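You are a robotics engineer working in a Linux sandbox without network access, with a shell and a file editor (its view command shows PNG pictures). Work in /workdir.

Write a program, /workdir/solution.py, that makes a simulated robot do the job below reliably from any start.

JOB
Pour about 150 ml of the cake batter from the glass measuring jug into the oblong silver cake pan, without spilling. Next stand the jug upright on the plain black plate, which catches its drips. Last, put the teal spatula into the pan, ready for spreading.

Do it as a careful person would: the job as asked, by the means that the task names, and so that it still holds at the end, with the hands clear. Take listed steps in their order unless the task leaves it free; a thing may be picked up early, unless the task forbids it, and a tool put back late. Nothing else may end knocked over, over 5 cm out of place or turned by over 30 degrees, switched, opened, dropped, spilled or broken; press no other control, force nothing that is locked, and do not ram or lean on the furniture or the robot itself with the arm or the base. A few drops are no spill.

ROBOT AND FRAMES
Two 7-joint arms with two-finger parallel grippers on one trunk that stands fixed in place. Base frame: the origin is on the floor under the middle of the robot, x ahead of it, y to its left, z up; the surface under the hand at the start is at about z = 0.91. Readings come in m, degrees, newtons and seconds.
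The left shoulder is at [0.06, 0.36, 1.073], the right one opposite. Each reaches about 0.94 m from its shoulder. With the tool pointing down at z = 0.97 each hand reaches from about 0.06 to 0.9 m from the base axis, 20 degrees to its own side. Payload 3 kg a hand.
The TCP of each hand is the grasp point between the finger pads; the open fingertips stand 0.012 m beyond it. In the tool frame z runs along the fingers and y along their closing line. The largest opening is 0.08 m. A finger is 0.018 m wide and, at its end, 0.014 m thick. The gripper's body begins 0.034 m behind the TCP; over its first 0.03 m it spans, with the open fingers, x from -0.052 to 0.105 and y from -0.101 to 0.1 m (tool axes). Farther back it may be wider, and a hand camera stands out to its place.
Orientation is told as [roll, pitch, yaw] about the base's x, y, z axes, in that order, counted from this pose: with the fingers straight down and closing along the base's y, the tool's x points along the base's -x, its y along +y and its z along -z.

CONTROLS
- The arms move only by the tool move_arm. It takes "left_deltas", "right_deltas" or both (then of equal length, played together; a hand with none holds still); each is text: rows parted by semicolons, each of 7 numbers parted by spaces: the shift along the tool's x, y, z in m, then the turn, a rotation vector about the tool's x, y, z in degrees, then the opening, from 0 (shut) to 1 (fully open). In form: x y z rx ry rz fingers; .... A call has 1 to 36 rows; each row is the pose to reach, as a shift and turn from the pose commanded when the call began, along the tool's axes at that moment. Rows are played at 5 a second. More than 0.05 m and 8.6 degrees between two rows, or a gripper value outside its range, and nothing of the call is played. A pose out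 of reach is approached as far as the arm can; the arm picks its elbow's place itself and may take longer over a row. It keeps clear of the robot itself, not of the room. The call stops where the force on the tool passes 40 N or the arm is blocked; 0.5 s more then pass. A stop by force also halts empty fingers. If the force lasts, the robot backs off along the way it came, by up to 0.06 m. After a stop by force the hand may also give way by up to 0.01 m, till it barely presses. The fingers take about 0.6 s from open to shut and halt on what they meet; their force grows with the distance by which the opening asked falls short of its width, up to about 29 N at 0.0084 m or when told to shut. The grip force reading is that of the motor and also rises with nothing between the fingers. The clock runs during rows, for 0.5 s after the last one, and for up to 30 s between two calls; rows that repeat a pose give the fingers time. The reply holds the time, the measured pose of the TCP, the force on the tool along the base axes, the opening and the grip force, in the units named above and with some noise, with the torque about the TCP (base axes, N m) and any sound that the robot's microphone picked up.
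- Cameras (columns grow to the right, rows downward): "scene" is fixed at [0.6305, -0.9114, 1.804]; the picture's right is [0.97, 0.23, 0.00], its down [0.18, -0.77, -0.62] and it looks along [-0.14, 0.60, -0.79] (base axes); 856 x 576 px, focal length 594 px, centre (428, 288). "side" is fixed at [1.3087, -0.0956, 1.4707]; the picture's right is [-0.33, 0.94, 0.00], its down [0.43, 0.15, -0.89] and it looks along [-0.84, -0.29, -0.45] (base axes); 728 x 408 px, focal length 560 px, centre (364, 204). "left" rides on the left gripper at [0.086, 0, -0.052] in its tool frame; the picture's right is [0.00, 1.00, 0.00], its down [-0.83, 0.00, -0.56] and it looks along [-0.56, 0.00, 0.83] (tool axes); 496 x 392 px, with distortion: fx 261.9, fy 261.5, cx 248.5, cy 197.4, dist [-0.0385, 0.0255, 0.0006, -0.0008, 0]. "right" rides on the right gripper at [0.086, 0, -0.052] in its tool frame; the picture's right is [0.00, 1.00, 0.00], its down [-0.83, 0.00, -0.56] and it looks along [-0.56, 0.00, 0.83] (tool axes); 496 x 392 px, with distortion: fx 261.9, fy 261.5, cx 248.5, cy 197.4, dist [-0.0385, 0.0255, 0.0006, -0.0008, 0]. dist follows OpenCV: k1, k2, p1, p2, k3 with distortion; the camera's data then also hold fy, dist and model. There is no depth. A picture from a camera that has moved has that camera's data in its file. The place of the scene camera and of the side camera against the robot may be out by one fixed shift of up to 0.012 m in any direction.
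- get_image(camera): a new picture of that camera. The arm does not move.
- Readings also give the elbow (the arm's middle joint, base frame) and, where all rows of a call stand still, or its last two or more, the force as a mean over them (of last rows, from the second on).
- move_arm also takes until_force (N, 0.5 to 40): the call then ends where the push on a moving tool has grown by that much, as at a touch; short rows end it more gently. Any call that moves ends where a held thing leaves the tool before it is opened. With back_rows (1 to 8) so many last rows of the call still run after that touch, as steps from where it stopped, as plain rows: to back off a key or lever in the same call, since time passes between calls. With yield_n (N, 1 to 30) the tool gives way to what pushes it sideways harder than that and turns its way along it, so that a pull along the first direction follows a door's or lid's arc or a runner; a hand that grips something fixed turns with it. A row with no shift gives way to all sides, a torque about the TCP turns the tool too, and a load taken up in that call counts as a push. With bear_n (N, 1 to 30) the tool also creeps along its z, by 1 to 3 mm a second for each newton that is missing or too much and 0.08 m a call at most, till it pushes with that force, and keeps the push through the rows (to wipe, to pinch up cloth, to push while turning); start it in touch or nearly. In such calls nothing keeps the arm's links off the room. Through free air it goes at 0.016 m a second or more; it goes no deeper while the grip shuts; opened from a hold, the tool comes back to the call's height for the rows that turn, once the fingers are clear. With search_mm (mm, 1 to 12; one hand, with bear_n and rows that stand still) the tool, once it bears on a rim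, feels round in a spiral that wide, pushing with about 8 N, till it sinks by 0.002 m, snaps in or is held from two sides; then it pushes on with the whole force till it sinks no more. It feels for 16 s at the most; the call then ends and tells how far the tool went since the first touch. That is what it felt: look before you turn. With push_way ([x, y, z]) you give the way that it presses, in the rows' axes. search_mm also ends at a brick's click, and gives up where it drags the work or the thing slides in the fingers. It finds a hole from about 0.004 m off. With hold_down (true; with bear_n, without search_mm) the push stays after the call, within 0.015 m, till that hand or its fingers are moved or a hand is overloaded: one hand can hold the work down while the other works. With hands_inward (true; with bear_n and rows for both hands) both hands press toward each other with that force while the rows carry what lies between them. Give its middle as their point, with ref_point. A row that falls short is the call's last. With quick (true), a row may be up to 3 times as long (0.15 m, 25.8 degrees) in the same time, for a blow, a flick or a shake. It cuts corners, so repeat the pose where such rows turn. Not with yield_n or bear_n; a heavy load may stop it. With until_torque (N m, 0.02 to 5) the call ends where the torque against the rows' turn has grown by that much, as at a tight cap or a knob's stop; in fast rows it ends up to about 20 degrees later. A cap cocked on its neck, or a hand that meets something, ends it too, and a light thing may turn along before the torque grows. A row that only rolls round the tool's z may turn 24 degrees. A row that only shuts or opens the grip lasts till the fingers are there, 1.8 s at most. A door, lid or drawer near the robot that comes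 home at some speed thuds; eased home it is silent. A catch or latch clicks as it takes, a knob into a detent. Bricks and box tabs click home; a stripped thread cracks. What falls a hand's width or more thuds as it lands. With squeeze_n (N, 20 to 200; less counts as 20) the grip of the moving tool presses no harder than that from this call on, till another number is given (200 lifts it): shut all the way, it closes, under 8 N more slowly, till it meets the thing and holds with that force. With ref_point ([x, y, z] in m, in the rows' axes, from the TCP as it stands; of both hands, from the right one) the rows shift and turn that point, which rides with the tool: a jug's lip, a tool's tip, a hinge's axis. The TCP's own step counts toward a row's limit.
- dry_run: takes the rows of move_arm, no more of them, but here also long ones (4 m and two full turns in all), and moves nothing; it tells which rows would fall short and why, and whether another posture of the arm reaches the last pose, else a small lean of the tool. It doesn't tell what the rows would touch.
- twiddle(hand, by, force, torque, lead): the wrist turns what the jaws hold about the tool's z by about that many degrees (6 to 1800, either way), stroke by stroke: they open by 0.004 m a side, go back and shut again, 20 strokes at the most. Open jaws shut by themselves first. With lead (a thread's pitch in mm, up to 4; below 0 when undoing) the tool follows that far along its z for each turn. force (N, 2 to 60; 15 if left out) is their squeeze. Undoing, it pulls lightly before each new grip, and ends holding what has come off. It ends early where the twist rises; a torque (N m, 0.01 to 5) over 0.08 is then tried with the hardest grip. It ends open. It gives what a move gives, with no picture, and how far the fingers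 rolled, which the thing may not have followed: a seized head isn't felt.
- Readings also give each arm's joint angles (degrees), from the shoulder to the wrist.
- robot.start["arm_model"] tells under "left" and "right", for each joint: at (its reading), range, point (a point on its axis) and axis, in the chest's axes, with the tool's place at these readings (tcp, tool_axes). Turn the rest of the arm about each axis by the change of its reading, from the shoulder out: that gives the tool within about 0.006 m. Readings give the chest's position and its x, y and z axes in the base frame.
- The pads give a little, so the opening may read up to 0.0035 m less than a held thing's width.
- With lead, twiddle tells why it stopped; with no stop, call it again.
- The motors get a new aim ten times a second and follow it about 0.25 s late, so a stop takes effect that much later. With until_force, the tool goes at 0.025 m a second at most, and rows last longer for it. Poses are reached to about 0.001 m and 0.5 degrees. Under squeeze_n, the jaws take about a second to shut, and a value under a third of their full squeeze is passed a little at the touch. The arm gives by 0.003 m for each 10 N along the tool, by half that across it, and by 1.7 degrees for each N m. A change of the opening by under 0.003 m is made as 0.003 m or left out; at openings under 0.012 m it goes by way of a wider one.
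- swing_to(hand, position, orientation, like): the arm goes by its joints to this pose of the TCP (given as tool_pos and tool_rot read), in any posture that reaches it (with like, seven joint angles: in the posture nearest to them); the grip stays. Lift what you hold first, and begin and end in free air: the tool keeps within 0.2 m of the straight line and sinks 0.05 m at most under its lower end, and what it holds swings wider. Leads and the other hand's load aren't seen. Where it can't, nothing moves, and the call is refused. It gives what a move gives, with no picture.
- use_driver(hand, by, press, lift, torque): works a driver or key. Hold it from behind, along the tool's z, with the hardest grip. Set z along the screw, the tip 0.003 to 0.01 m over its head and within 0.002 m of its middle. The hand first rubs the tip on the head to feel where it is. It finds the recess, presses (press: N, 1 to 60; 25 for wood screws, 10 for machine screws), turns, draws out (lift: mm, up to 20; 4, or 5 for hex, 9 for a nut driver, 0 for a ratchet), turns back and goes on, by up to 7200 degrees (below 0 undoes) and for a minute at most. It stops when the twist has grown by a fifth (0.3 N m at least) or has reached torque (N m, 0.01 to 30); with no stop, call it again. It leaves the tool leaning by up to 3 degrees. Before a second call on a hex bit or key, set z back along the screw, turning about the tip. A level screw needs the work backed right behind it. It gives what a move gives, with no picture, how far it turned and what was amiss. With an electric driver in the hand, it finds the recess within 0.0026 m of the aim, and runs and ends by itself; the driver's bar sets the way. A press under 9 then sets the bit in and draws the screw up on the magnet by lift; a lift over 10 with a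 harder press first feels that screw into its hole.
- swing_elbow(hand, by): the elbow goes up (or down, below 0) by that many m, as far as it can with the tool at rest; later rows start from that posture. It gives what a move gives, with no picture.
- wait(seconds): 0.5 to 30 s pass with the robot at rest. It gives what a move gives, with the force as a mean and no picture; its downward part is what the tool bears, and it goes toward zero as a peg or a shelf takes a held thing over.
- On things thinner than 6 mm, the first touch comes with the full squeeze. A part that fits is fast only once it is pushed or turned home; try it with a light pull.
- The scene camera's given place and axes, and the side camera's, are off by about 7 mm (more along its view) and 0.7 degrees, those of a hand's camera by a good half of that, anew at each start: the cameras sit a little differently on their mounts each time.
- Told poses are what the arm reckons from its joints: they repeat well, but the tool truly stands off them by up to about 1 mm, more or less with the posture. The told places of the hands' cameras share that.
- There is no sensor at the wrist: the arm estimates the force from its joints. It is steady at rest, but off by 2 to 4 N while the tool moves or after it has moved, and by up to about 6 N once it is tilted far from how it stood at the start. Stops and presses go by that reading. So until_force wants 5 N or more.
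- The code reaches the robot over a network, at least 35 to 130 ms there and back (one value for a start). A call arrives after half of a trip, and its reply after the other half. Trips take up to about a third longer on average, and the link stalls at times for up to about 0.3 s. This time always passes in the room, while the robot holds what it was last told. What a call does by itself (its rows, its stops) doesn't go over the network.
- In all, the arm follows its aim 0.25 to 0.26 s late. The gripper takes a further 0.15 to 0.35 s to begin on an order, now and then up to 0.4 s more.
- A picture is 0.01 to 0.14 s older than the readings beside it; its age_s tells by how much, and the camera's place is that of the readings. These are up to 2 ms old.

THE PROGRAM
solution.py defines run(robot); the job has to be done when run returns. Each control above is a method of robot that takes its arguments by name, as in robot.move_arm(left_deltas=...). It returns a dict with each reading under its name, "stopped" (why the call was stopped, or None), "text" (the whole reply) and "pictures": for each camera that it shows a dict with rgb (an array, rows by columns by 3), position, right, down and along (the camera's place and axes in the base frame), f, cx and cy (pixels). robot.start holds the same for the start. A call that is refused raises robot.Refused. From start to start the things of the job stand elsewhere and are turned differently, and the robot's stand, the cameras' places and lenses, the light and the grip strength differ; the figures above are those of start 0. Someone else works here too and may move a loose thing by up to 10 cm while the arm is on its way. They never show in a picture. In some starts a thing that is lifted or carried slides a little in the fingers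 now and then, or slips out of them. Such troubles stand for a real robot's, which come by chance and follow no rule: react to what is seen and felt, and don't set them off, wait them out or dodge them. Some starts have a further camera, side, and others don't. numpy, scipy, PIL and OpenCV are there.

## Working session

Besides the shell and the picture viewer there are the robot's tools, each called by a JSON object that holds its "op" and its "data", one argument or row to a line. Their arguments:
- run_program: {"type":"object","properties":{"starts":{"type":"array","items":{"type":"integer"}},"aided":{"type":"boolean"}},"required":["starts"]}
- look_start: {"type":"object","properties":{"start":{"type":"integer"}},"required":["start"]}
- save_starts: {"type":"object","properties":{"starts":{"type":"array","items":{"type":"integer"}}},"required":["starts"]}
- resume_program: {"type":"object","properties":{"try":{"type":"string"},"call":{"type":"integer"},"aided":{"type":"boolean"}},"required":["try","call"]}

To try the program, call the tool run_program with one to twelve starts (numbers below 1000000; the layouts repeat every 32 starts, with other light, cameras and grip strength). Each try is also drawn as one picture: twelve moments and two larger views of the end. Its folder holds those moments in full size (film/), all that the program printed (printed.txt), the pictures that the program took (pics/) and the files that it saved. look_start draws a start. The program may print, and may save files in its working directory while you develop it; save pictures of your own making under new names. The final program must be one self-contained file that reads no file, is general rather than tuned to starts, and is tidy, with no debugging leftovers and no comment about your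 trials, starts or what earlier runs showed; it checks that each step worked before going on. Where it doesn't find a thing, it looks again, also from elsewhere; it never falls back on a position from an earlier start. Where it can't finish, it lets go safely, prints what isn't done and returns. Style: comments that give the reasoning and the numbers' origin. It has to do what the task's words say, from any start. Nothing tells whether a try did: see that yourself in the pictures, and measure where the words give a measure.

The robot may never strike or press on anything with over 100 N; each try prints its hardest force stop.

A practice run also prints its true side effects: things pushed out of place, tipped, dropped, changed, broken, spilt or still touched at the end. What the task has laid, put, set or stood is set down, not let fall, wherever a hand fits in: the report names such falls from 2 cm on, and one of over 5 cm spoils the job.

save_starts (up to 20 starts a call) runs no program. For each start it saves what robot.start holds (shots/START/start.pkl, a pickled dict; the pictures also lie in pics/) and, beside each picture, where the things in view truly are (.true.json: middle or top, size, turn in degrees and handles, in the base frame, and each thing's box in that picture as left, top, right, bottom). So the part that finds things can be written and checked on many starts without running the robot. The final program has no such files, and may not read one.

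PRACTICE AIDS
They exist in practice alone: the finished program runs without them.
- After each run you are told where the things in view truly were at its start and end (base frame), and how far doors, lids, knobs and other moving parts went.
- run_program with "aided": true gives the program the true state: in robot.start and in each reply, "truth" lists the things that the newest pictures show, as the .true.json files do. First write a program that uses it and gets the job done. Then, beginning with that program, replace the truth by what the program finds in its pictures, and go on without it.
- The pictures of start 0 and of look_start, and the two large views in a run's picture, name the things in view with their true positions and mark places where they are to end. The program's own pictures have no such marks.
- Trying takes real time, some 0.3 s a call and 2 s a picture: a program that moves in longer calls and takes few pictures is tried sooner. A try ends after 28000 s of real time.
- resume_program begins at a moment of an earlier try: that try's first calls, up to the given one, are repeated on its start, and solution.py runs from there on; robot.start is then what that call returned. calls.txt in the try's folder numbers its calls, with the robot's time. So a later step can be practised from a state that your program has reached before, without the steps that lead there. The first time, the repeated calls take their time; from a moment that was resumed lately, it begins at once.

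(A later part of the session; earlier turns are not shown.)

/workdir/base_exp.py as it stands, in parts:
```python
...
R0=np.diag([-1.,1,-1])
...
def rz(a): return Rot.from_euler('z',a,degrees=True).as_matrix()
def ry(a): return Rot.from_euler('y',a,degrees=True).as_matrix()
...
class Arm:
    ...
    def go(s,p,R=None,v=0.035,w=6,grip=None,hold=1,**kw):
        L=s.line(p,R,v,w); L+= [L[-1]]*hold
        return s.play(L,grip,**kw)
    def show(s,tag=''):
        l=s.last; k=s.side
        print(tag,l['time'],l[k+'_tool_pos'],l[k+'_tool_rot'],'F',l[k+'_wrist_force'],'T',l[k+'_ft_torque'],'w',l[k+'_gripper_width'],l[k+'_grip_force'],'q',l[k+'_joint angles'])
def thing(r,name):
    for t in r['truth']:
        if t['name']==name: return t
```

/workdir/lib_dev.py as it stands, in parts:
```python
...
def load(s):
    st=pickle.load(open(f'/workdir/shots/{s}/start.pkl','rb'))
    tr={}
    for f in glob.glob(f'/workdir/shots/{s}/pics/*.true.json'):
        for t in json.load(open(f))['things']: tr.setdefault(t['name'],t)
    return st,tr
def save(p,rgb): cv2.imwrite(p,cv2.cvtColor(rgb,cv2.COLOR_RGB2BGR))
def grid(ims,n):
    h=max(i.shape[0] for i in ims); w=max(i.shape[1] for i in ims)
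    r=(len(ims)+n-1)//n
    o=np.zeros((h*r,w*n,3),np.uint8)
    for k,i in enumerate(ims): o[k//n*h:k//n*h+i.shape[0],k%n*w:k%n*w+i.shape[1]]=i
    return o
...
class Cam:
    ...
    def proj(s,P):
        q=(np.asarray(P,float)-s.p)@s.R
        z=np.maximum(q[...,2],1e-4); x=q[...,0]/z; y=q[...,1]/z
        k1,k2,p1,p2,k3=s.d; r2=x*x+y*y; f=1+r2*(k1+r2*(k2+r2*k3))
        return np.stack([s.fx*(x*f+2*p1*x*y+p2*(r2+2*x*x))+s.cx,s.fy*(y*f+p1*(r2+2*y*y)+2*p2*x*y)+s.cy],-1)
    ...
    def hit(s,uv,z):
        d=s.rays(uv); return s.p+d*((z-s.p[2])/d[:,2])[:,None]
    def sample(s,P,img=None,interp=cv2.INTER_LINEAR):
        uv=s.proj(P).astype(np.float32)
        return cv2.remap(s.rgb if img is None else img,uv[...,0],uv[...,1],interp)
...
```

View /workdir/pics/a.png

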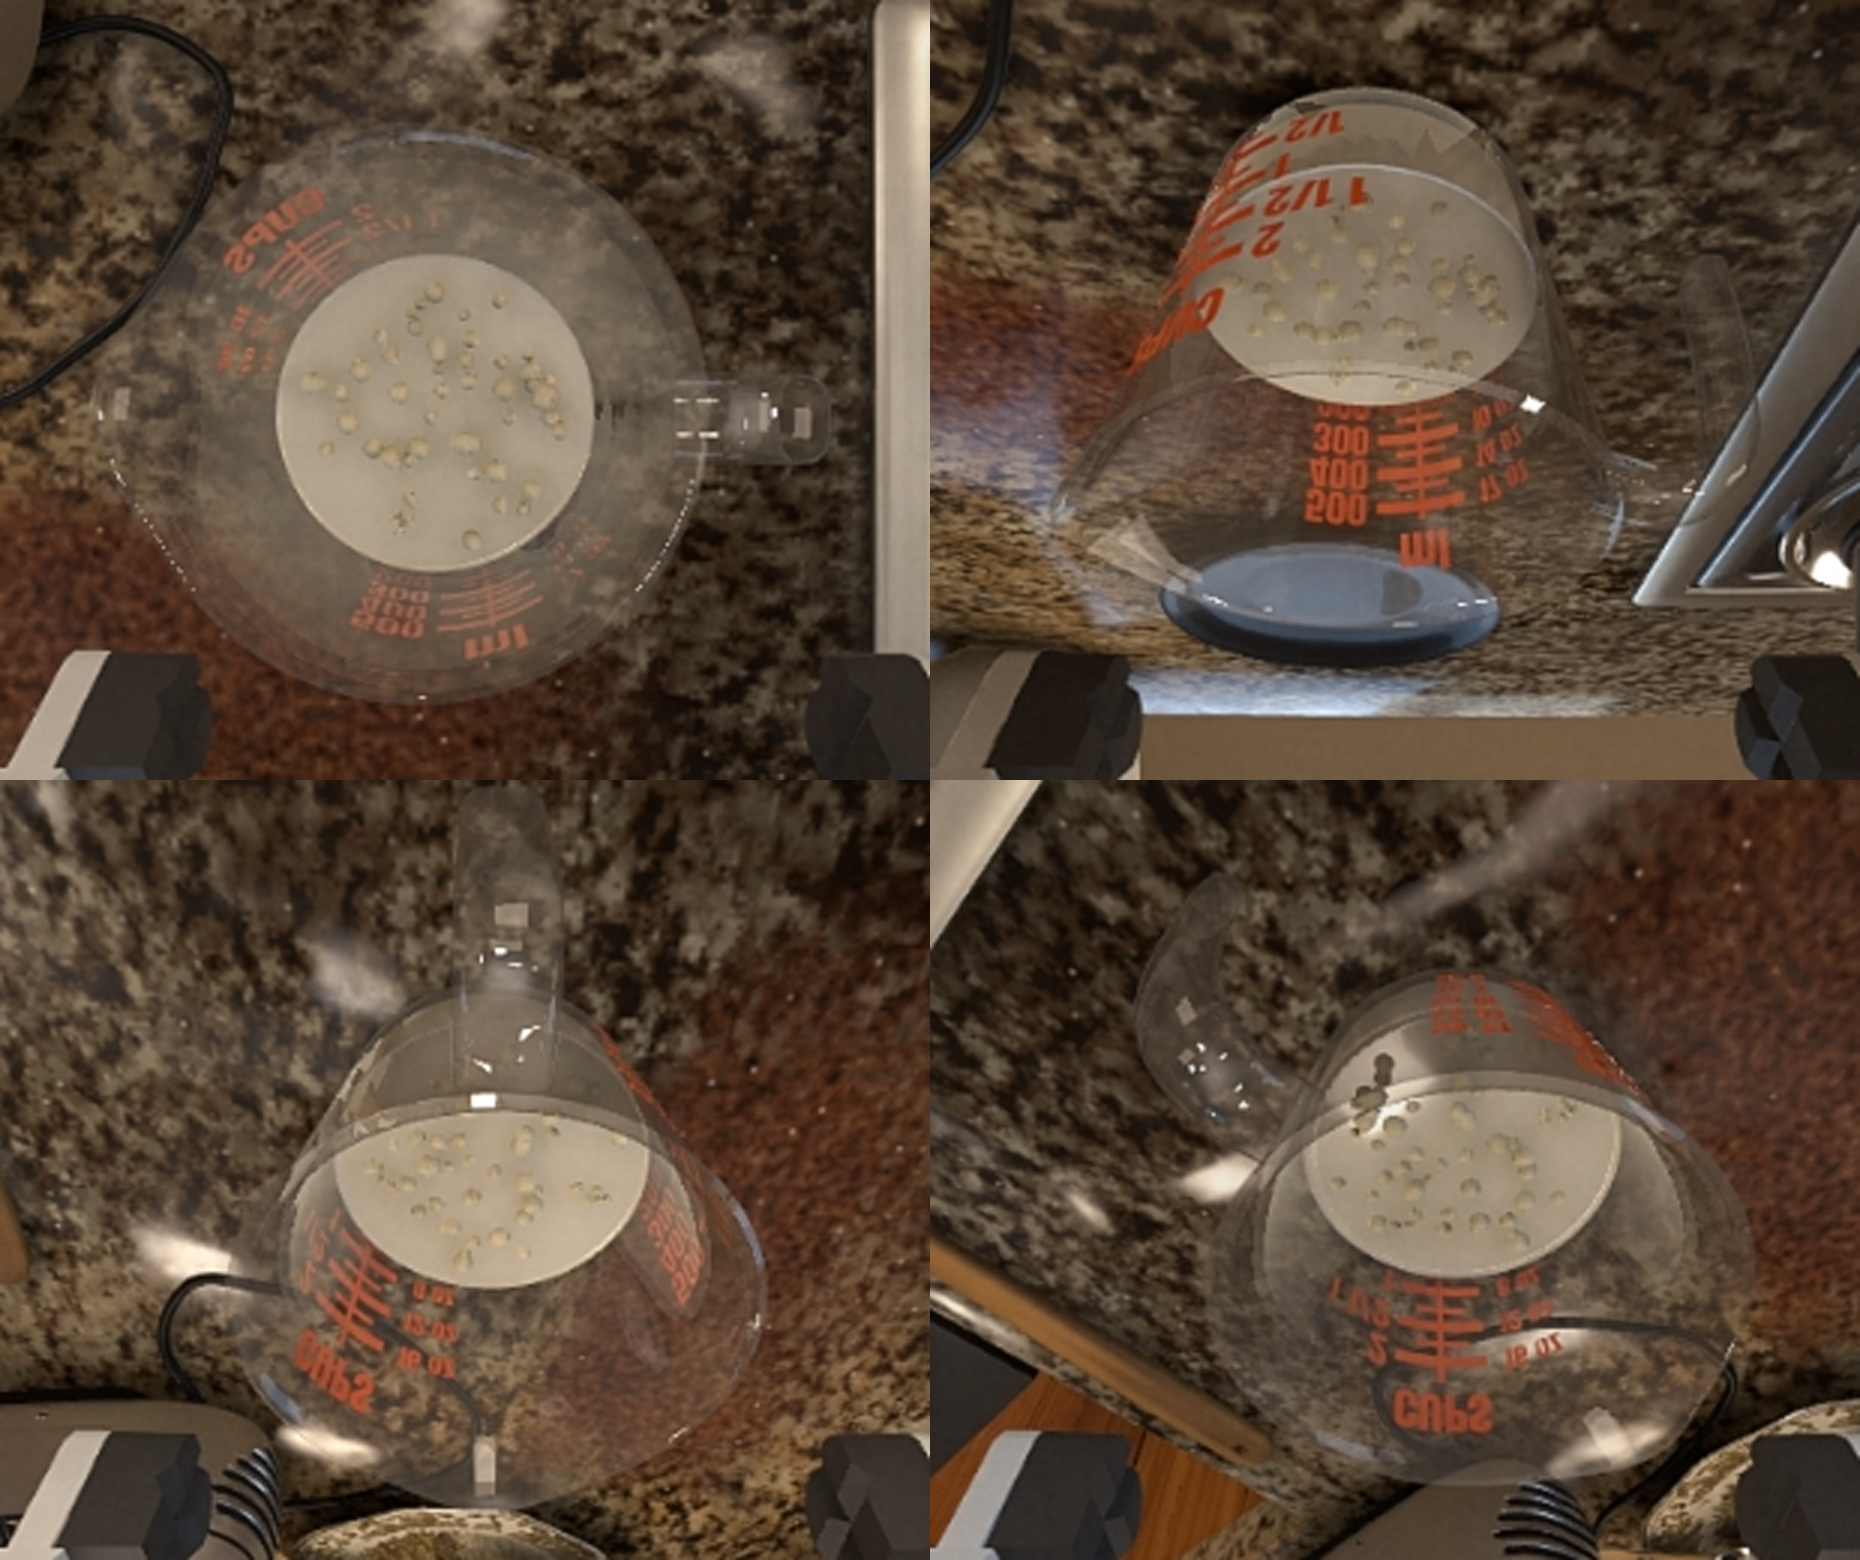

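```bash
cd /workdir; cat > m1.py <<'E'
from lib_dev import *
np.set_printoptions(precision=4,suppress=True)
cams=pickle.load(open('cams3.pkl','rb'))
# batter disc by edge fit
th=np.radians(np.arange(0,360,3.))
def edges(cam,c,z,r,w=0.004):
    dr=np.arange(-w,w,0.0002)
    P=np.stack([c[0]+(r+dr[None])*np.cos(th)[:,None],c[1]+(r+dr[None])*np.sin(th)[:,None],np.full((len(th),len(dr)),z)],-1)
    g=cv2.cvtColor(cam.rgb,cv2.COLOR_RGB2GRAY).astype(np.float32)
    s=cam.sample(P,g,cv2.INTER_CUBIC)
    d=-np.gradient(cv2.GaussianBlur(s,(0,0),1.5,sigmaY=0.01),axis=1)
    k=d.argmax(1); ok=d.max(1)>5
    return cam.proj(P[np.arange(len(th)),k])[ok]
x=np.array([0.605,-0.4725,0.95,0.047])
for it in range(4):
    E=[edges(c,x[:2],x[2],x[3],0.005 if it<2 else 0.002) for c in cams]
    f=lambda x:np.concatenate([np.linalg.norm(c.hit(e,x[2])[:,:2]-x[:2],axis=1)-x[3] for c,e in zip(cams,E) if len(e)])*1000
    r=least_squares(f,x,loss='cauchy',f_scale=.3,x_scale=.001); x=r.x
    print(x,np.median(abs(r.fun)))
ax=x[:2]
sp=np.array([np.cos(np.radians(-91)),np.sin(np.radians(-91)),0]); sd=np.array([-sp[1],sp[0],0])
U,Z=np.meshgrid(np.arange(-0.12,0.09,0.00025),np.arange(0.125,-0.01,-0.00025))
ims=[]
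for i,off in [(4,0),(0,0)]:
    P=np.r_[ax,0.91]+U[...,None]*sp+Z[...,None]*[0,0,1]+off*sd
    im=cams[i].sample(P,None,cv2.INTER_CUBIC)
    im=np.clip(im*1.5,0,255).astype(np.uint8)
    for u in np.arange(-0.12,0.09,0.01):
        for z in np.arange(0,0.125,0.01): cv2.circle(im,(int(round((u+0.12)/0.00025)),int(round((0.125-z)/0.00025))),1,(0,255,0),-1)
    ims.append(im)
U,V=np.meshgrid(np.arange(-0.12,0.09,0.00025),np.arange(-0.0675,0.0675,0.00025))
for z in (0.111,0.08):
    im=cams[3].sample(np.r_[ax,0.91+z]+U[...,None]*sp+V[...,None]*sd,None,cv2.INTER_CUBIC)
    im=np.clip(im*1.5,0,255).astype(np.uint8)
    for u in np.arange(-0.12,0.09,0.01):
        for z in np.arange(-0.06,0.065,0.01): cv2.circle(im,(int(round((u+0.12)/0.00025)),int(round((0.0675+z)/0.00025))),1,(0,255,0),-1)
    ims.append(im)
save('pics/a.png',grid(ims,2))
# wall radius by photo consistency of the redness
def red(rgb):
    f=rgb.astype(np.float32); return (f[...,0]-f[...,1])/(f.sum(-1)+30)*3
reds=[red(c.rgb) for c in cams]
for z0 in np.arange(0.01,0.1,0.01):
    out=[]
    for a0,a1 in [(-100,-20),(70,140)]:
        best=[]
        for r in np.arange(0.042,0.064,0.00025):
            A,Z=np.meshgrid(np.radians(np.arange(a0,a1,0.5)-91),np.arange(z0-.005,z0+.005,0.0004))
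            rr=r+(Z-z0)*0.1
            P=np.stack([ax[0]+rr*np.cos(A),ax[1]+rr*np.sin(A),0.91+Z],-1)
            S=np.array([c.sample(P,rd) for c,rd in zip(cams,reds)])
            m=S.mean(0); best.append(((m-cv2.GaussianBlur(m,(0,0),4)).std(),r))
        out.append(max(best))
    print(round(z0,3),np.array(out).ravel())
E
python3 m1.py
```

```text
[ 0.6044 -0.4728  0.9484  0.0483] 0.22984869407600972
[ 0.6044 -0.4728  0.9484  0.0483] 0.20970330339002696
[ 0.6044 -0.4728  0.9484  0.0483] 0.19848441173330594
[ 0.6044 -0.4728  0.9484  0.0483] 0.2031301026917745
0.01 [0.0092 0.044  0.0072 0.0638]
0.02 [0.0109 0.0493 0.0145 0.0595]
0.03 [0.0152 0.0523 0.0223 0.052 ]
0.04 [0.0208 0.0525 0.0297 0.0505]
0.05 [0.0242 0.053  0.029  0.0535]
0.06 [0.0301 0.0548 0.0291 0.055 ]
0.07 [0.0274 0.0558 0.0315 0.056 ]
0.08 [0.0222 0.057  0.0293 0.0573]
0.09 [0.0252 0.0583 0.0237 0.0588]
```

View /workdir/pics/a.png

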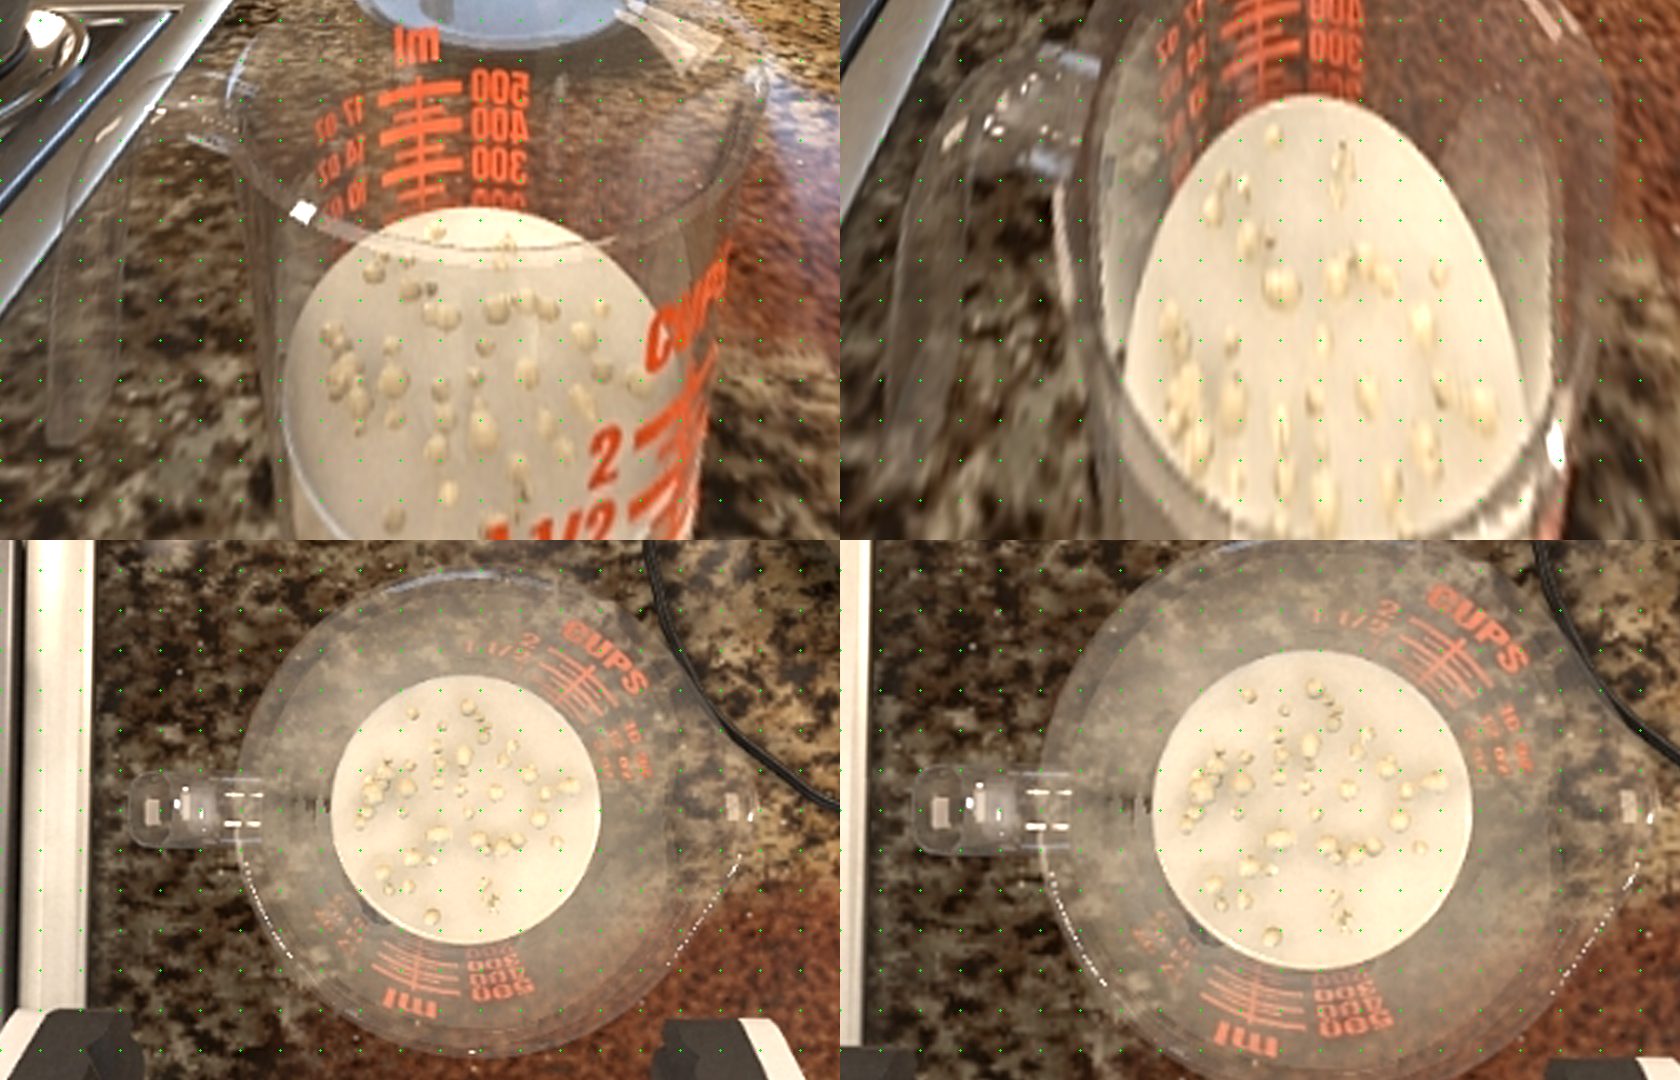

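```bash
cd /workdir; cat base_exp.py > solution.py; cat >> solution.py <<'E'
def run(robot):
    a=Arm(robot,'right')
    out=[]
    def jug(cam='scene'):
        r=robot.get_image(camera=cam); out.append(r)
        j=thing(r,'glass measuring jug'); print('   ',j)
        return j
    for slant,u,z in [(0,-0.078,0.092),(30,-0.080,0.093),(60,-0.085,0.088)]:
        j=jug()
        Rj=rz(j['yaw']); ax=np.r_[j['centre'][:2],0.91]+Rj@[0.0168,0,0]
        R=Rj@ry(-slant)@R0
        p=ax+Rj@[u,0,z]
        a.go(p-R[:,2]*0.05+[0,0,0.05],R,grip=0.6)
        a.go(p-R[:,2]*0.05,R)
        a.go(p,R,v=0.015); a.show('at')
        a.go(p,R,grip=0,hold=6); a.show('shut')
        jug('right')
        a.go(p+[0,0,0.015],R,v=0.003,hold=3); a.show('lift')
        j=jug()
        if j['tilt']<4:
            a.go(p+[0,0,0.04],R,v=0.005,hold=3); a.show('lift')
            a.last=robot.wait(seconds=5); a.show('wait')
            jug('right')
        a.go(p,R,v=0.004,hold=3); a.show('down')
        a.go(p,R,grip=0.6,hold=6); a.show('open')
        a.go(p-R[:,2]*0.05,R,v=0.015)
        a.go(a.p+[0,0,0.05])
    jug()
    pickle.dump(out,open('views.pkl','wb'))
E
```

```text
(no output)
```

{"op": "run_program", "data": {
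  "starts": [14],
  "aided": true
}}

```text
start 14: the program ran to its end; ended at 59 s after 40 calls; force stops 0; side effects: none; picture: runs/003_start14/film.png
truly, at the start (base frame, m): glass measuring jug middle [0.603, -0.417, 0.965], turned -7.0 degrees; oblong cake pan middle [0.665, -0.132, 0.953], turned 93.0 degrees; side plate middle [0.885, -0.451, 0.92], turned -135.0 degrees; teal spatula middle [0.417, -0.395, 0.915], turned 89.0 degrees; beater eject button middle [0.424, -0.645, 1.064], slid to -0.0 (shut 0.0, open 0.004); hand mixer speed slider middle [0.455, -0.643, 1.065], slid to 0.0 (shut 0.0, open 0.012); hand mixer middle [0.42, -0.654, 0.985], turned 94.0 degrees
truly, at the end (base frame, m): glass measuring jug middle [0.601, -0.417, 0.965], turned -7.0 degrees; oblong cake pan middle [0.665, -0.132, 0.953], turned 93.0 degrees; side plate middle [0.885, -0.451, 0.92], turned -135.0 degrees; teal spatula middle [0.417, -0.395, 0.915], turned 89.0 degrees; hand mixer speed slider middle [0.455, -0.643, 1.065], slid to 0.0 (shut 0.0, open 0.012); beater eject button middle [0.424, -0.645, 1.064], slid to -0.0 (shut 0.0, open 0.004); hand mixer middle [0.42, -0.654, 0.985], turned 94.0 degrees; measuring spoon middle [0.516, -0.729, 0.929], turned -65.0 degrees; ornate teaspoon middle [0.505, -0.791, 0.931], turned -25.0 degrees; leaf-patterned plate middle [0.586, -0.772, 0.922], turned 100.0 degrees
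truly, parts that move: beater eject button slides from 0 (shut) to 4 (open) mm: -0 at the start, -0 to -0 on the way, -0 at the end; hand mixer speed slider slides from 0 (shut) to 12 (open) mm: 0 at the start, 0 to 0 on the way, 0 at the end; top peninsula drawer slides from 0 (shut) to 475 (open) mm: 0 at the start, 0 to 0 on the way, 0 at the end; second peninsula drawer slides from 0 (shut) to 475 (open) mm: 0 at the start, 0 to 0 on the way, 0 at the end
': 0, 'foot_top_z': [0.91, 1.021]}
lift 25.8 [0.5395, -0.4088, 1.0162] [-0.1, -29.2, -6.9] F [1.6, 1.7, -7.8] T [-0.04, 0.33, -0.1] w 0.014 42.5 q [-3.9, -15.1, -2.7, 155.8, -5.3, 10.0, 5.3]
    {'name': 'glass measuring jug', 'centre': [0.598, -0.416, 0.971], 'size': [0.176, 0.124, 0.111], 'yaw': -7.0, 'tilt': 6, 'foot_top_z': [0.907, 1.036]}
down 27.8 [0.5385, -0.4091, 1.0033] [0.0, -30.5, -6.9] F [0.1, 1.9, 0.6] T [-0.1, -0.24, 0.15] w 0.0136 42.4 q [-4.4, -13.2, -2.4, 157.3, -5.9, 5.4, 5.7]
open 30.3 [0.5386, -0.4091, 1.0034] [0.1, -29.8, -7.0] F [1.2, 1.7, -0.3] T [-0.03, 0.04, 0.13] w 0.0479 0.1 q [-4.0, -13.3, -2.8, 156.9, -5.4, 6.6, 5.3]
    {'name': 'glass measuring jug', 'centre': [0.601, -0.417, 0.965], 'size': [0.176, 0.124, 0.111], 'yaw': -7.0, 'tilt': 0, 'foot_top_z': [0.91, 1.021]}
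at 36.9 [0.5006, -0.4046, 1.0619] [0.2, -59.5, -7.2] F [2.0, 3.0, -0.1] T [0.08, 0.06, -0.1] w 0.0479 0.0 q [-14.2, -19.2, 8.1, 172.6, -1.9, -33.1, 4.2]
shut 39.7 [0.5009, -0.4044, 1.0619] [0.2, -59.5, -7.2] F [2.4, 2.7, -0.3] T [0.13, 0.02, -0.12] w 0.0 32.1 q [-14.3, -19.1, 8.3, 172.5, -1.8, -33.1, 4.2]
    {'name': 'glass measuring jug', 'centre': [0.601, -0.417, 0.965], 'size': [0.176, 0.124, 0.111], 'yaw': -7.0, 'tilt': 0, 'foot_top_z': [0.91, 1.021]}
lift 41.9 [0.5015, -0.4045, 1.0771] [0.2, -59.5, -7.2] F [2.2, 3.4, -1.3] T [0.06, -0.06, -0.26] w 0.0 32.1 q [-13.5, -22.5, 7.1, 172.1, -2.9, -29.3, 5.0]
    {'name': 'glass measuring jug', 'centre': [0.601, -0.417, 0.965], 'size': [0.176, 0.124, 0.111], 'yaw': -7.0, 'tilt': 0, 'foot_top_z': [0.91, 1.021]}
lift 44.3 [0.5017, -0.4045, 1.1021] [0.2, -59.5, -7.2] F [2.1, 3.5, -1.6] T [0.02, 0.0, -0.35] w 0.0 32.0 q [-11.9, -27.7, 5.1, 171.2, -4.2, -23.1, 5.8]
wait 49.8 [0.5017, -0.4046, 1.102] [0.2, -59.5, -7.2] F [2.2, 3.5, -1.7] T [0.02, 0.0, -0.35] w 0.0 32.3 q [-11.9, -27.7, 5.1, 171.2, -4.2, -23.1, 5.8]
    {'name': 'glass measuring jug', 'centre': [0.601, -0.417, 0.965], 'size': [0.176, 0.124, 0.111], 'yaw': -7.0, 'tilt': 0, 'foot_top_z': [0.91, 1.021]}
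down 53.2 [0.5013, -0.4044, 1.0617] [0.2, -59.5, -7.2] F [1.9, 4.7, 0.3] T [-0.03, 0.06, -0.2] w 0.0 32.3 q [-14.1, -19.0, 8.2, 172.5, -1.7, -33.2, 4.1]
open 55.6 [0.5013, -0.4044, 1.0617] [0.2, -59.5, -7.2] F [1.9, 4.7, 0.3] T [-0.04, 0.06, -0.19] w 0.0476 0.0 q [-14.1, -19.0, 8.2, 172.5, -1.7, -33.2, 4.1]
    {'name': 'glass measuring jug', 'centre': [0.601, -0.417, 0.965], 'size': [0.176, 0.124, 0.111], 'yaw': -7.0, 'tilt': 0, 'foot_top_z': [0.91, 1.021]}
```

```bash
cd /workdir; head -18 runs/003_start14/printed.txt | cut -c1-190; python3 -c "
from lib_dev import *
v=pickle.load(open('runs/003_start14/views.pkl','rb'))
ims=[]
for r in v[:6]:
    k,p=list(r['pictures'].items())[0]
    im=p['rgb']
    if k=='scene':
        c=Cam(p); uv=c.proj(np.array([0.58,-0.417,1.0])); im=cv2.resize(cv2.getRectSubPix(im,(248,196),tuple(uv)),None,fx=2,fy=2,interpolation=cv2.INTER_CUBIC)
    ims.append(im)
save('pics/a.png',grid(ims,3))
"
```

```text
    {'name': 'glass measuring jug', 'centre': [0.603, -0.417, 0.965], 'size': [0.176, 0.124, 0.111], 'yaw': -7.0, 'tilt': 0, 'foot_top_z': [0.91, 1.021]}
at 5.0 [0.542, -0.4092, 1.0016] [-0.1, 0.2, -7.0] F [-0.4, 0.5, -0.3] T [0.07, -0.12, 0.08] w 0.0479 0.0 q [-1.2, -5.6, -4.6, 136.0, -0.7, 49.7, 1.7]
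shut 7.3 [0.5418, -0.4091, 1.0016] [-0.1, 0.1, -7.0] F [-1.2, 0.7, 0.7] T [0.22, 0.08, 0.08] w 0.014 41.8 q [-1.2, -5.6, -4.6, 136.1, -0.7, 49.7, 1.7]
    {'name': 'glass measuring jug', 'centre': [0.603, -0.417, 0.965], 'size': [0.176, 0.124, 0.111], 'yaw': -7.0, 'tilt': 0, 'foot_top_z': [0.91, 1.021]}
lift 9.5 [0.5424, -0.4091, 1.0149] [-0.1, 0.7, -7.0] F [0.1, -0.1, -7.0] T [0.08, 0.18, -0.15] w 0.014 42.1 q [-1.2, -6.5, -4.5, 134.7, -0.8, 52.4, 1.8]
    {'name': 'glass measuring jug', 'centre': [0.599, -0.416, 0.971], 'size': [0.176, 0.124, 0.111], 'yaw': -7.0, 'tilt': 6, 'foot_top_z': [0.907, 1.036]}
down 11.5 [0.5417, -0.409, 1.0023] [-0.1, -0.1, -7.0] F [-2.5, 0.7, 1.1] T [-0.13, -0.2, 0.12] w 0.014 42.1 q [-1.2, -5.8, -4.5, 136.3, -0.8, 49.4, 1.7]
open 14.1 [0.5418, -0.409, 1.0019] [-0.1, -0.1, -7.0] F [0.0, 0.4, 0.1] T [-0.06, 0.04, 0.06] w 0.0479 0.1 q [-1.2, -5.8, -4.5, 136.3, -0.8, 49.3, 1.7]
    {'name': 'glass measuring jug', 'centre': [0.602, -0.417, 0.965], 'size': [0.176, 0.124, 0.111], 'yaw': -7.0, 'tilt': 0, 'foot_top_z': [0.91, 1.021]}
at 21.2 [0.539, -0.4089, 1.0036] [0.0, -29.7, -6.9] F [0.7, 1.2, -0.2] T [-0.07, 0.1, 0.1] w 0.0479 0.0 q [-4.3, -13.2, -2.4, 156.7, -5.7, 6.8, 5.7]
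shut 23.6 [0.5388, -0.4089, 1.0031] [0.0, -29.8, -6.9] F [0.9, 1.3, 0.8] T [0.01, 0.03, 0.07] w 0.0136 42.0 q [-4.1, -13.2, -2.6, 156.8, -5.6, 6.5, 5.5]
    {'name': 'glass measuring jug', 'centre': [0.602, -0.417, 0.965], 'size': [0.176, 0.124, 0.111], 'yaw': -7.0, 'tilt': 0, 'foot_top_z': [0.91, 1.021]}
lift 25.8 [0.5395, -0.4088, 1.0162] [-0.1, -29.2, -6.9] F [1.6, 1.7, -7.8] T [-0.04, 0.33, -0.1] w 0.014 42.5 q [-3.9, -15.1, -2.7, 155.8, -5.3, 10.0, 5.3]
    {'name': 'glass measuring jug', 'centre': [0.598, -0.416, 0.971], 'size': [0.176, 0.124, 0.111], 'yaw': -7.0, 'tilt': 6, 'foot_top_z': [0.907, 1.036]}
down 27.8 [0.5385, -0.4091, 1.0033] [0.0, -30.5, -6.9] F [0.1, 1.9, 0.6] T [-0.1, -0.24, 0.15] w 0.0136 42.4 q [-4.4, -13.2, -2.4, 157.3, -5.9, 5.4, 5.7]
open 30.3 [0.5386, -0.4091, 1.0034] [0.1, -29.8, -7.0] F [1.2, 1.7, -0.3] T [-0.03, 0.04, 0.13] w 0.0479 0.1 q [-4.0, -13.3, -2.8, 156.9, -5.4, 6.6, 5.3]
    {'name': 'glass measuring jug', 'centre': [0.601, -0.417, 0.965], 'size': [0.176, 0.124, 0.111], 'yaw': -7.0, 'tilt': 0, 'foot_top_z': [0.91, 1.021]}
at 36.9 [0.5006, -0.4046, 1.0619] [0.2, -59.5, -7.2] F [2.0, 3.0, -0.1] T [0.08, 0.06, -0.1] w 0.0479 0.0 q [-14.2, -19.2, 8.1, 172.6, -1.9, -33.1, 4.2]
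```

View /workdir/pics/a.png

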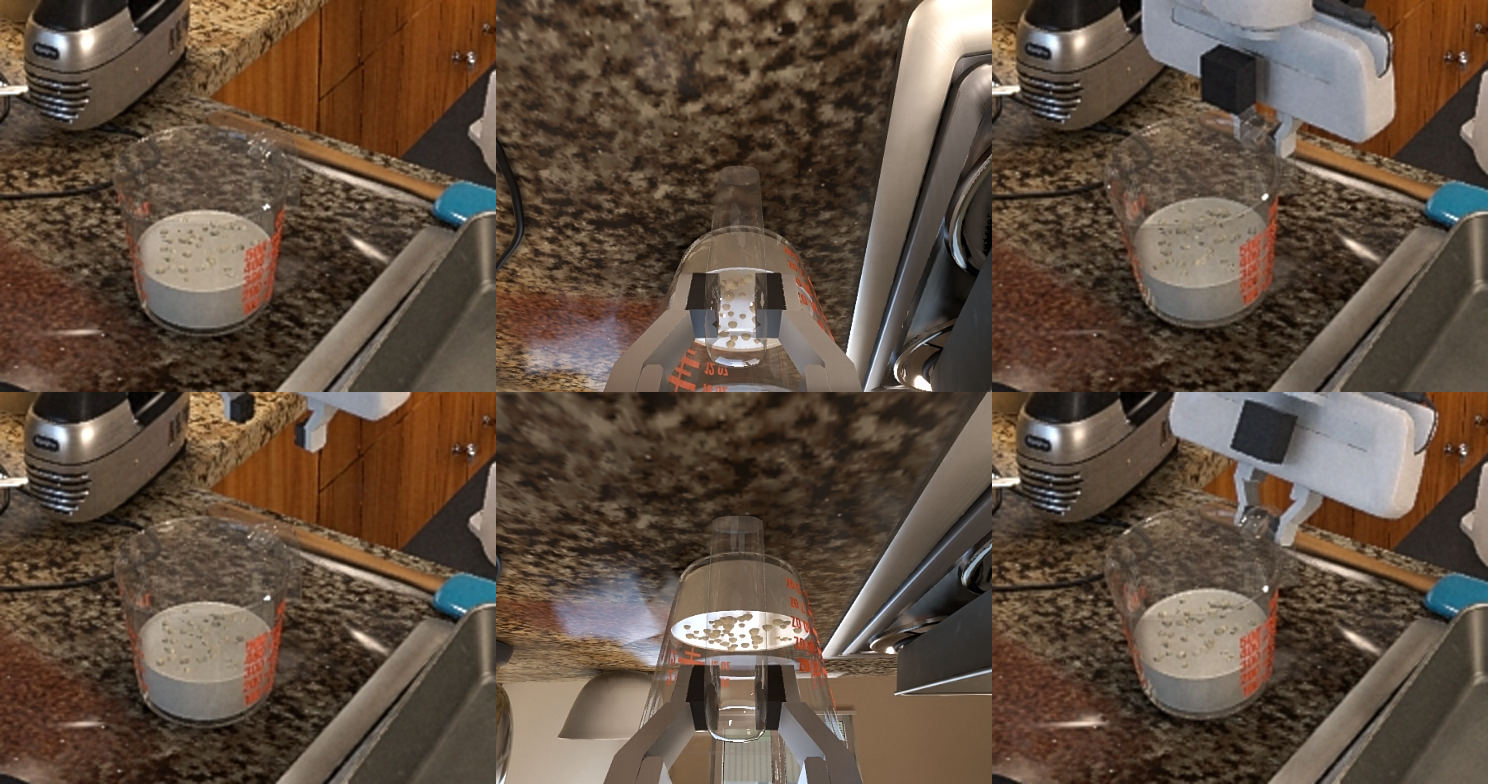

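```bash
cd /workdir; cat base_exp.py > solution.py; cat >> solution.py <<'E'
LOG=open('log.txt','w')
import builtins
def print(*a): builtins.print(*a,file=LOG,flush=True)
def run(robot):
    a=Arm(robot,'right')
    out=[]
    def jug(cam='side'):
        r=robot.get_image(camera=cam); out.append(r)
        j=thing(r,'glass measuring jug'); print('   ',j and (j['centre'],j['yaw'],j['tilt'],j['foot_top_z']))
        return j
    for slant,u,z in [(10,-0.076,0.085),(0,-0.076,0.082),(20,-0.076,0.087)]:
        j=jug()
        Rj=rz(j['yaw']); ax=np.r_[j['centre'][:2],0.91]+Rj@[0.0168,0,0]
        R=Rj@ry(-slant)@rz(90)@R0
        p=ax+Rj@[u,0,z]
        a.go(p-R[:,2]*0.05+[0,0,0.05],R,grip=1)
        a.go(p-R[:,2]*0.05,R)
        a.go(p,R,v=0.01); a.show('at')
        a.go(p,R,grip=0,hold=6); a.show('shut')
        jug('right')
        a.go(p+[0,0,0.015],R,v=0.003,hold=3); a.show('lift')
        j=jug()
        if j['tilt']<4:
            a.go(p+[0,0,0.04],R,v=0.005,hold=3); a.show('lift')
            a.last=robot.wait(seconds=10); a.show('wait')
        jug('right')
        a.go(p,R,v=0.004,hold=3); a.show('down')
        a.go(p,R,grip=1,hold=6); a.show('open')
        a.go(p-R[:,2]*0.05,R,v=0.015)
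        a.go(a.p+[0,0,0.05])
    jug()
    pickle.dump(out,open('views.pkl','wb'))
E
cat > m2.py <<'E'
from lib_dev import *
np.set_printoptions(precision=4,suppress=True)
cams=pickle.load(open('cams3.pkl','rb'))
ax=[0.6044,-0.4728]
def red(rgb):
    f=rgb.astype(np.float32); return (f[...,0]-f[...,1])/(f.sum(-1)+30)*3
reds=[red(c.rgb) for c in cams]
A,Z=np.meshgrid(np.radians(np.arange(-120,180,0.2)),np.arange(0.11,0,-0.0002))
rr=0.0476+0.12*Z
yaw=np.radians(-91)
P=np.stack([ax[0]+rr*np.cos(A+yaw),ax[1]+rr*np.sin(A+yaw),0.91+Z],-1)
N=np.stack([np.cos(A+yaw),np.sin(A+yaw),-0.12+0*A],-1)
S=[];W=[]
for c,rd in zip(cams,reds):
    d=c.p-P; L=np.linalg.norm(d,axis=-1); cs=(d*N).sum(-1)/L
    # from inside: hidden by the batter where the ray passes z=0.0384 inside the jug
    hid=(cs<0)&(Z<0.039)
    W.append(np.abs(cs)**2*(~hid)/L**2); S.append(c.sample(P,rd,cv2.INTER_CUBIC))
S=np.array(S);W=np.array(W); T=(S*W).sum(0)/(W.sum(0)+1e-6)
im=np.clip((T-0.1)/0.7*255,0,255).astype(np.uint8)
save('pics/a.png',np.dstack([im]*3))
E
python3 m2.py
```

```text
(no output)
```

{"op": "run_program", "data": {
  "starts": [0],
  "aided": true
}}

```text
start 0: the program ran to its end; ended at 69 s after 42 calls; force stops 0; side effects: none; picture: runs/004_start0/film.png
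truly, at the start (base frame, m): glass measuring jug middle [0.545, -0.444, 0.965], turned -96.0 degrees; oblong cake pan middle [0.615, -0.182, 0.953], turned 93.0 degrees; side plate middle [0.738, -0.484, 0.92], turned -96.0 degrees; teal spatula middle [0.367, -0.445, 0.915], turned 89.0 degrees; hand mixer speed slider middle [0.405, -0.693, 1.065], slid to 0.0 (shut 0.0, open 0.012); beater eject button middle [0.374, -0.695, 1.064], slid to -0.0 (shut 0.0, open 0.004); hand mixer middle [0.37, -0.704, 0.985], turned 94.0 degrees
truly, at the end (base frame, m): glass measuring jug middle [0.543, -0.454, 0.965], turned -97.0 degrees; oblong cake pan middle [0.615, -0.182, 0.953], turned 93.0 degrees; side plate middle [0.738, -0.484, 0.92], turned -96.0 degrees; teal spatula middle [0.367, -0.445, 0.915], turned 89.0 degrees; hand mixer speed slider middle [0.405, -0.693, 1.065], slid to 0.0 (shut 0.0, open 0.012); beater eject button middle [0.374, -0.695, 1.064], slid to -0.0 (shut 0.0, open 0.004); hand mixer middle [0.37, -0.704, 0.985], turned 94.0 degrees; measuring spoon middle [0.466, -0.779, 0.929], turned -65.0 degrees
truly, parts that move: hand mixer speed slider slides from 0 (shut) to 12 (open) mm: 0 at the start, 0 to 0 on the way, 0 at the end; beater eject button slides from 0 (shut) to 4 (open) mm: -0 at the start, -0 to -0 on the way, -0 at the end; top peninsula drawer slides from 0 (shut) to 475 (open) mm: 0 at the start, 0 to 0 on the way, 0 at the end; second peninsula drawer slides from 0 (shut) to 475 (open) mm: 0 at the start, 0 to 0 on the way, 0 at the end
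```

View /workdir/pics/a.png

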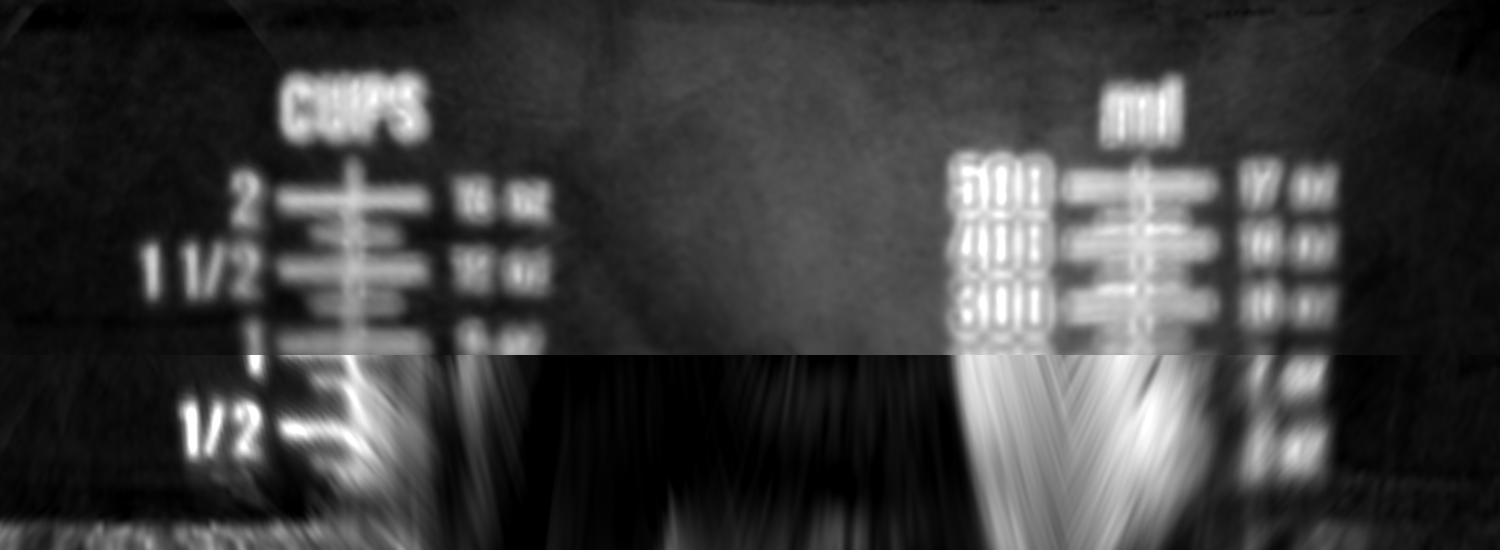

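```bash
cd /workdir; cut -d q -f1 runs/004_start0/log.txt; python3 -c "
from lib_dev import *
v=pickle.load(open('runs/004_start0/views.pkl','rb'))
ims=[]
for r in v[1:4]+v[5:8]:
    k,p=list(r['pictures'].items())[0]
    im=p['rgb']
    if k!='right':
        c=Cam(p); uv=c.proj(np.array([0.545,-0.43,1.0])); im=cv2.resize(cv2.getRectSubPix(im,(165,130),tuple(uv)),None,fx=3,fy=3,interpolation=cv2.INTER_CUBIC)
    ims.append(im)
save('pics/a.png',grid(ims,3))
"
```

```text
    ([0.545, -0.444, 0.965], -96.0, 0, [0.91, 1.021])
at 5.7 [0.5511, -0.3846, 0.9952] [-10.0, -0.1, -5.7] F [-1.0, 0.8, -0.1] T [-0.11, 0.04, 0.11] w 0.08 0.1 
shut 8.1 [0.551, -0.3843, 0.9955] [-9.3, -0.1, -6.0] F [-0.7, 1.6, -0.9] T [0.28, 0.02, -0.05] w 0.0538 27.9 
    ([0.545, -0.444, 0.965], -95.0, 0, [0.91, 1.021])
lift 10.7 [0.551, -0.3846, 1.0098] [-9.8, 0.1, -6.1] F [-2.1, 0.1, -6.9] T [0.38, -0.23, 0.07] w 0.0536 27.5 
    ([0.545, -0.445, 0.981], -95.0, 1, [0.923, 1.038])
lift 13.0 [0.5513, -0.385, 1.0346] [-9.8, 0.1, -6.1] F [-0.2, -1.1, -7.9] T [0.47, -0.11, -0.02] w 0.0536 27.6 
wait 23.6 [0.5513, -0.385, 1.0346] [-9.8, 0.1, -6.1] F [-0.2, -1.0, -8.1] T [0.47, -0.1, -0.01] w 0.0536 27.0 
    ([0.545, -0.445, 1.005], -95.0, 1, [0.948, 1.063])
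down 26.9 [0.5514, -0.385, 0.9951] [-9.8, 0.1, -6.1] F [-1.2, -0.4, -9.8] T [0.49, -0.27, 0.11] w 0.0536 26.9 
open 29.3 [0.5514, -0.385, 0.995] [-9.8, 0.1, -6.1] F [-1.5, 0.2, -0.1] T [-0.14, -0.32, 0.13] w 0.0796 0.0 
    ([0.544, -0.447, 0.965], -96.0, 0, [0.91, 1.021])
at 36.6 [0.5504, -0.3875, 0.9922] [0.1, 0.0, -6.0] F [-0.9, 0.4, -2.1] T [-0.17, -0.06, 0.05] w 0.0796 0.0 
shut 39.0 [0.5503, -0.3876, 0.9923] [0.1, 0.0, -5.9] F [-1.1, 0.4, -1.7] T [-0.21, -0.13, 0.09] w 0.0511 28.9 
    ([0.544, -0.447, 0.965], -96.0, 0, [0.91, 1.021])
lift 41.3 [0.5505, -0.3881, 1.0064] [-0.1, 0.2, -6.0] F [-1.4, 0.5, -6.8] T [0.5, -0.2, 0.03] w 0.0506 27.3 
    ([0.544, -0.446, 0.973], -96.0, 4, [0.911, 1.035])
    ([0.544, -0.446, 0.973], -96.0, 4, [0.911, 1.035])
down 43.6 [0.5512, -0.3869, 0.9956] [-1.5, 0.0, -5.9] F [-1.0, 3.4, 1.7] T [-0.39, -0.1, 0.1] w 0.0501 27.0 
open 47.5 [0.5509, -0.387, 0.9959] [-2.5, 0.4, -6.0] F [-1.7, 0.5, 0.1] T [-0.02, -0.12, 0.02] w 0.08 0.0 
    ([0.544, -0.446, 0.965], -96.0, 0, [0.91, 1.021])
at 55.3 [0.5499, -0.3867, 0.9969] [-19.8, 0.0, -5.8] F [-1.5, 1.1, 2.1] T [0.07, -0.13, 0.13] w 0.08 0.1 
shut 58.4 [0.5505, -0.3869, 0.9965] [-19.1, 0.3, -6.2] F [-1.0, 2.1, 0.8] T [0.14, -0.14, 0.27] w 0.0552 26.9 
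    ([0.543, -0.45, 0.967], -97.0, 5, [0.905, 1.029])
lift 60.9 [0.5503, -0.3866, 1.0128] [-19.9, 0.0, -5.9] F [-2.0, 0.8, -7.9] T [0.44, -0.13, 0.08] w 0.0552 26.6 
    ([0.544, -0.45, 0.984], -97.0, 6, [0.921, 1.048])
    ([0.544, -0.45, 0.984], -97.0, 6, [0.921, 1.048])
down 63.3 [0.5507, -0.3872, 0.9981] [-19.9, 0.0, -5.9] F [-0.9, -0.4, -7.2] T [0.46, -0.13, 0.25] w 0.0552 26.5 
open 66.5 [0.5502, -0.3871, 0.9968] [-19.9, 0.0, -6.0] F [0.2, 0.0, 1.3] T [0.09, 0.04, 0.15] w 0.08 0.1 
    ([0.543, -0.454, 0.965], -97.0, 0, [0.91, 1.021])
```

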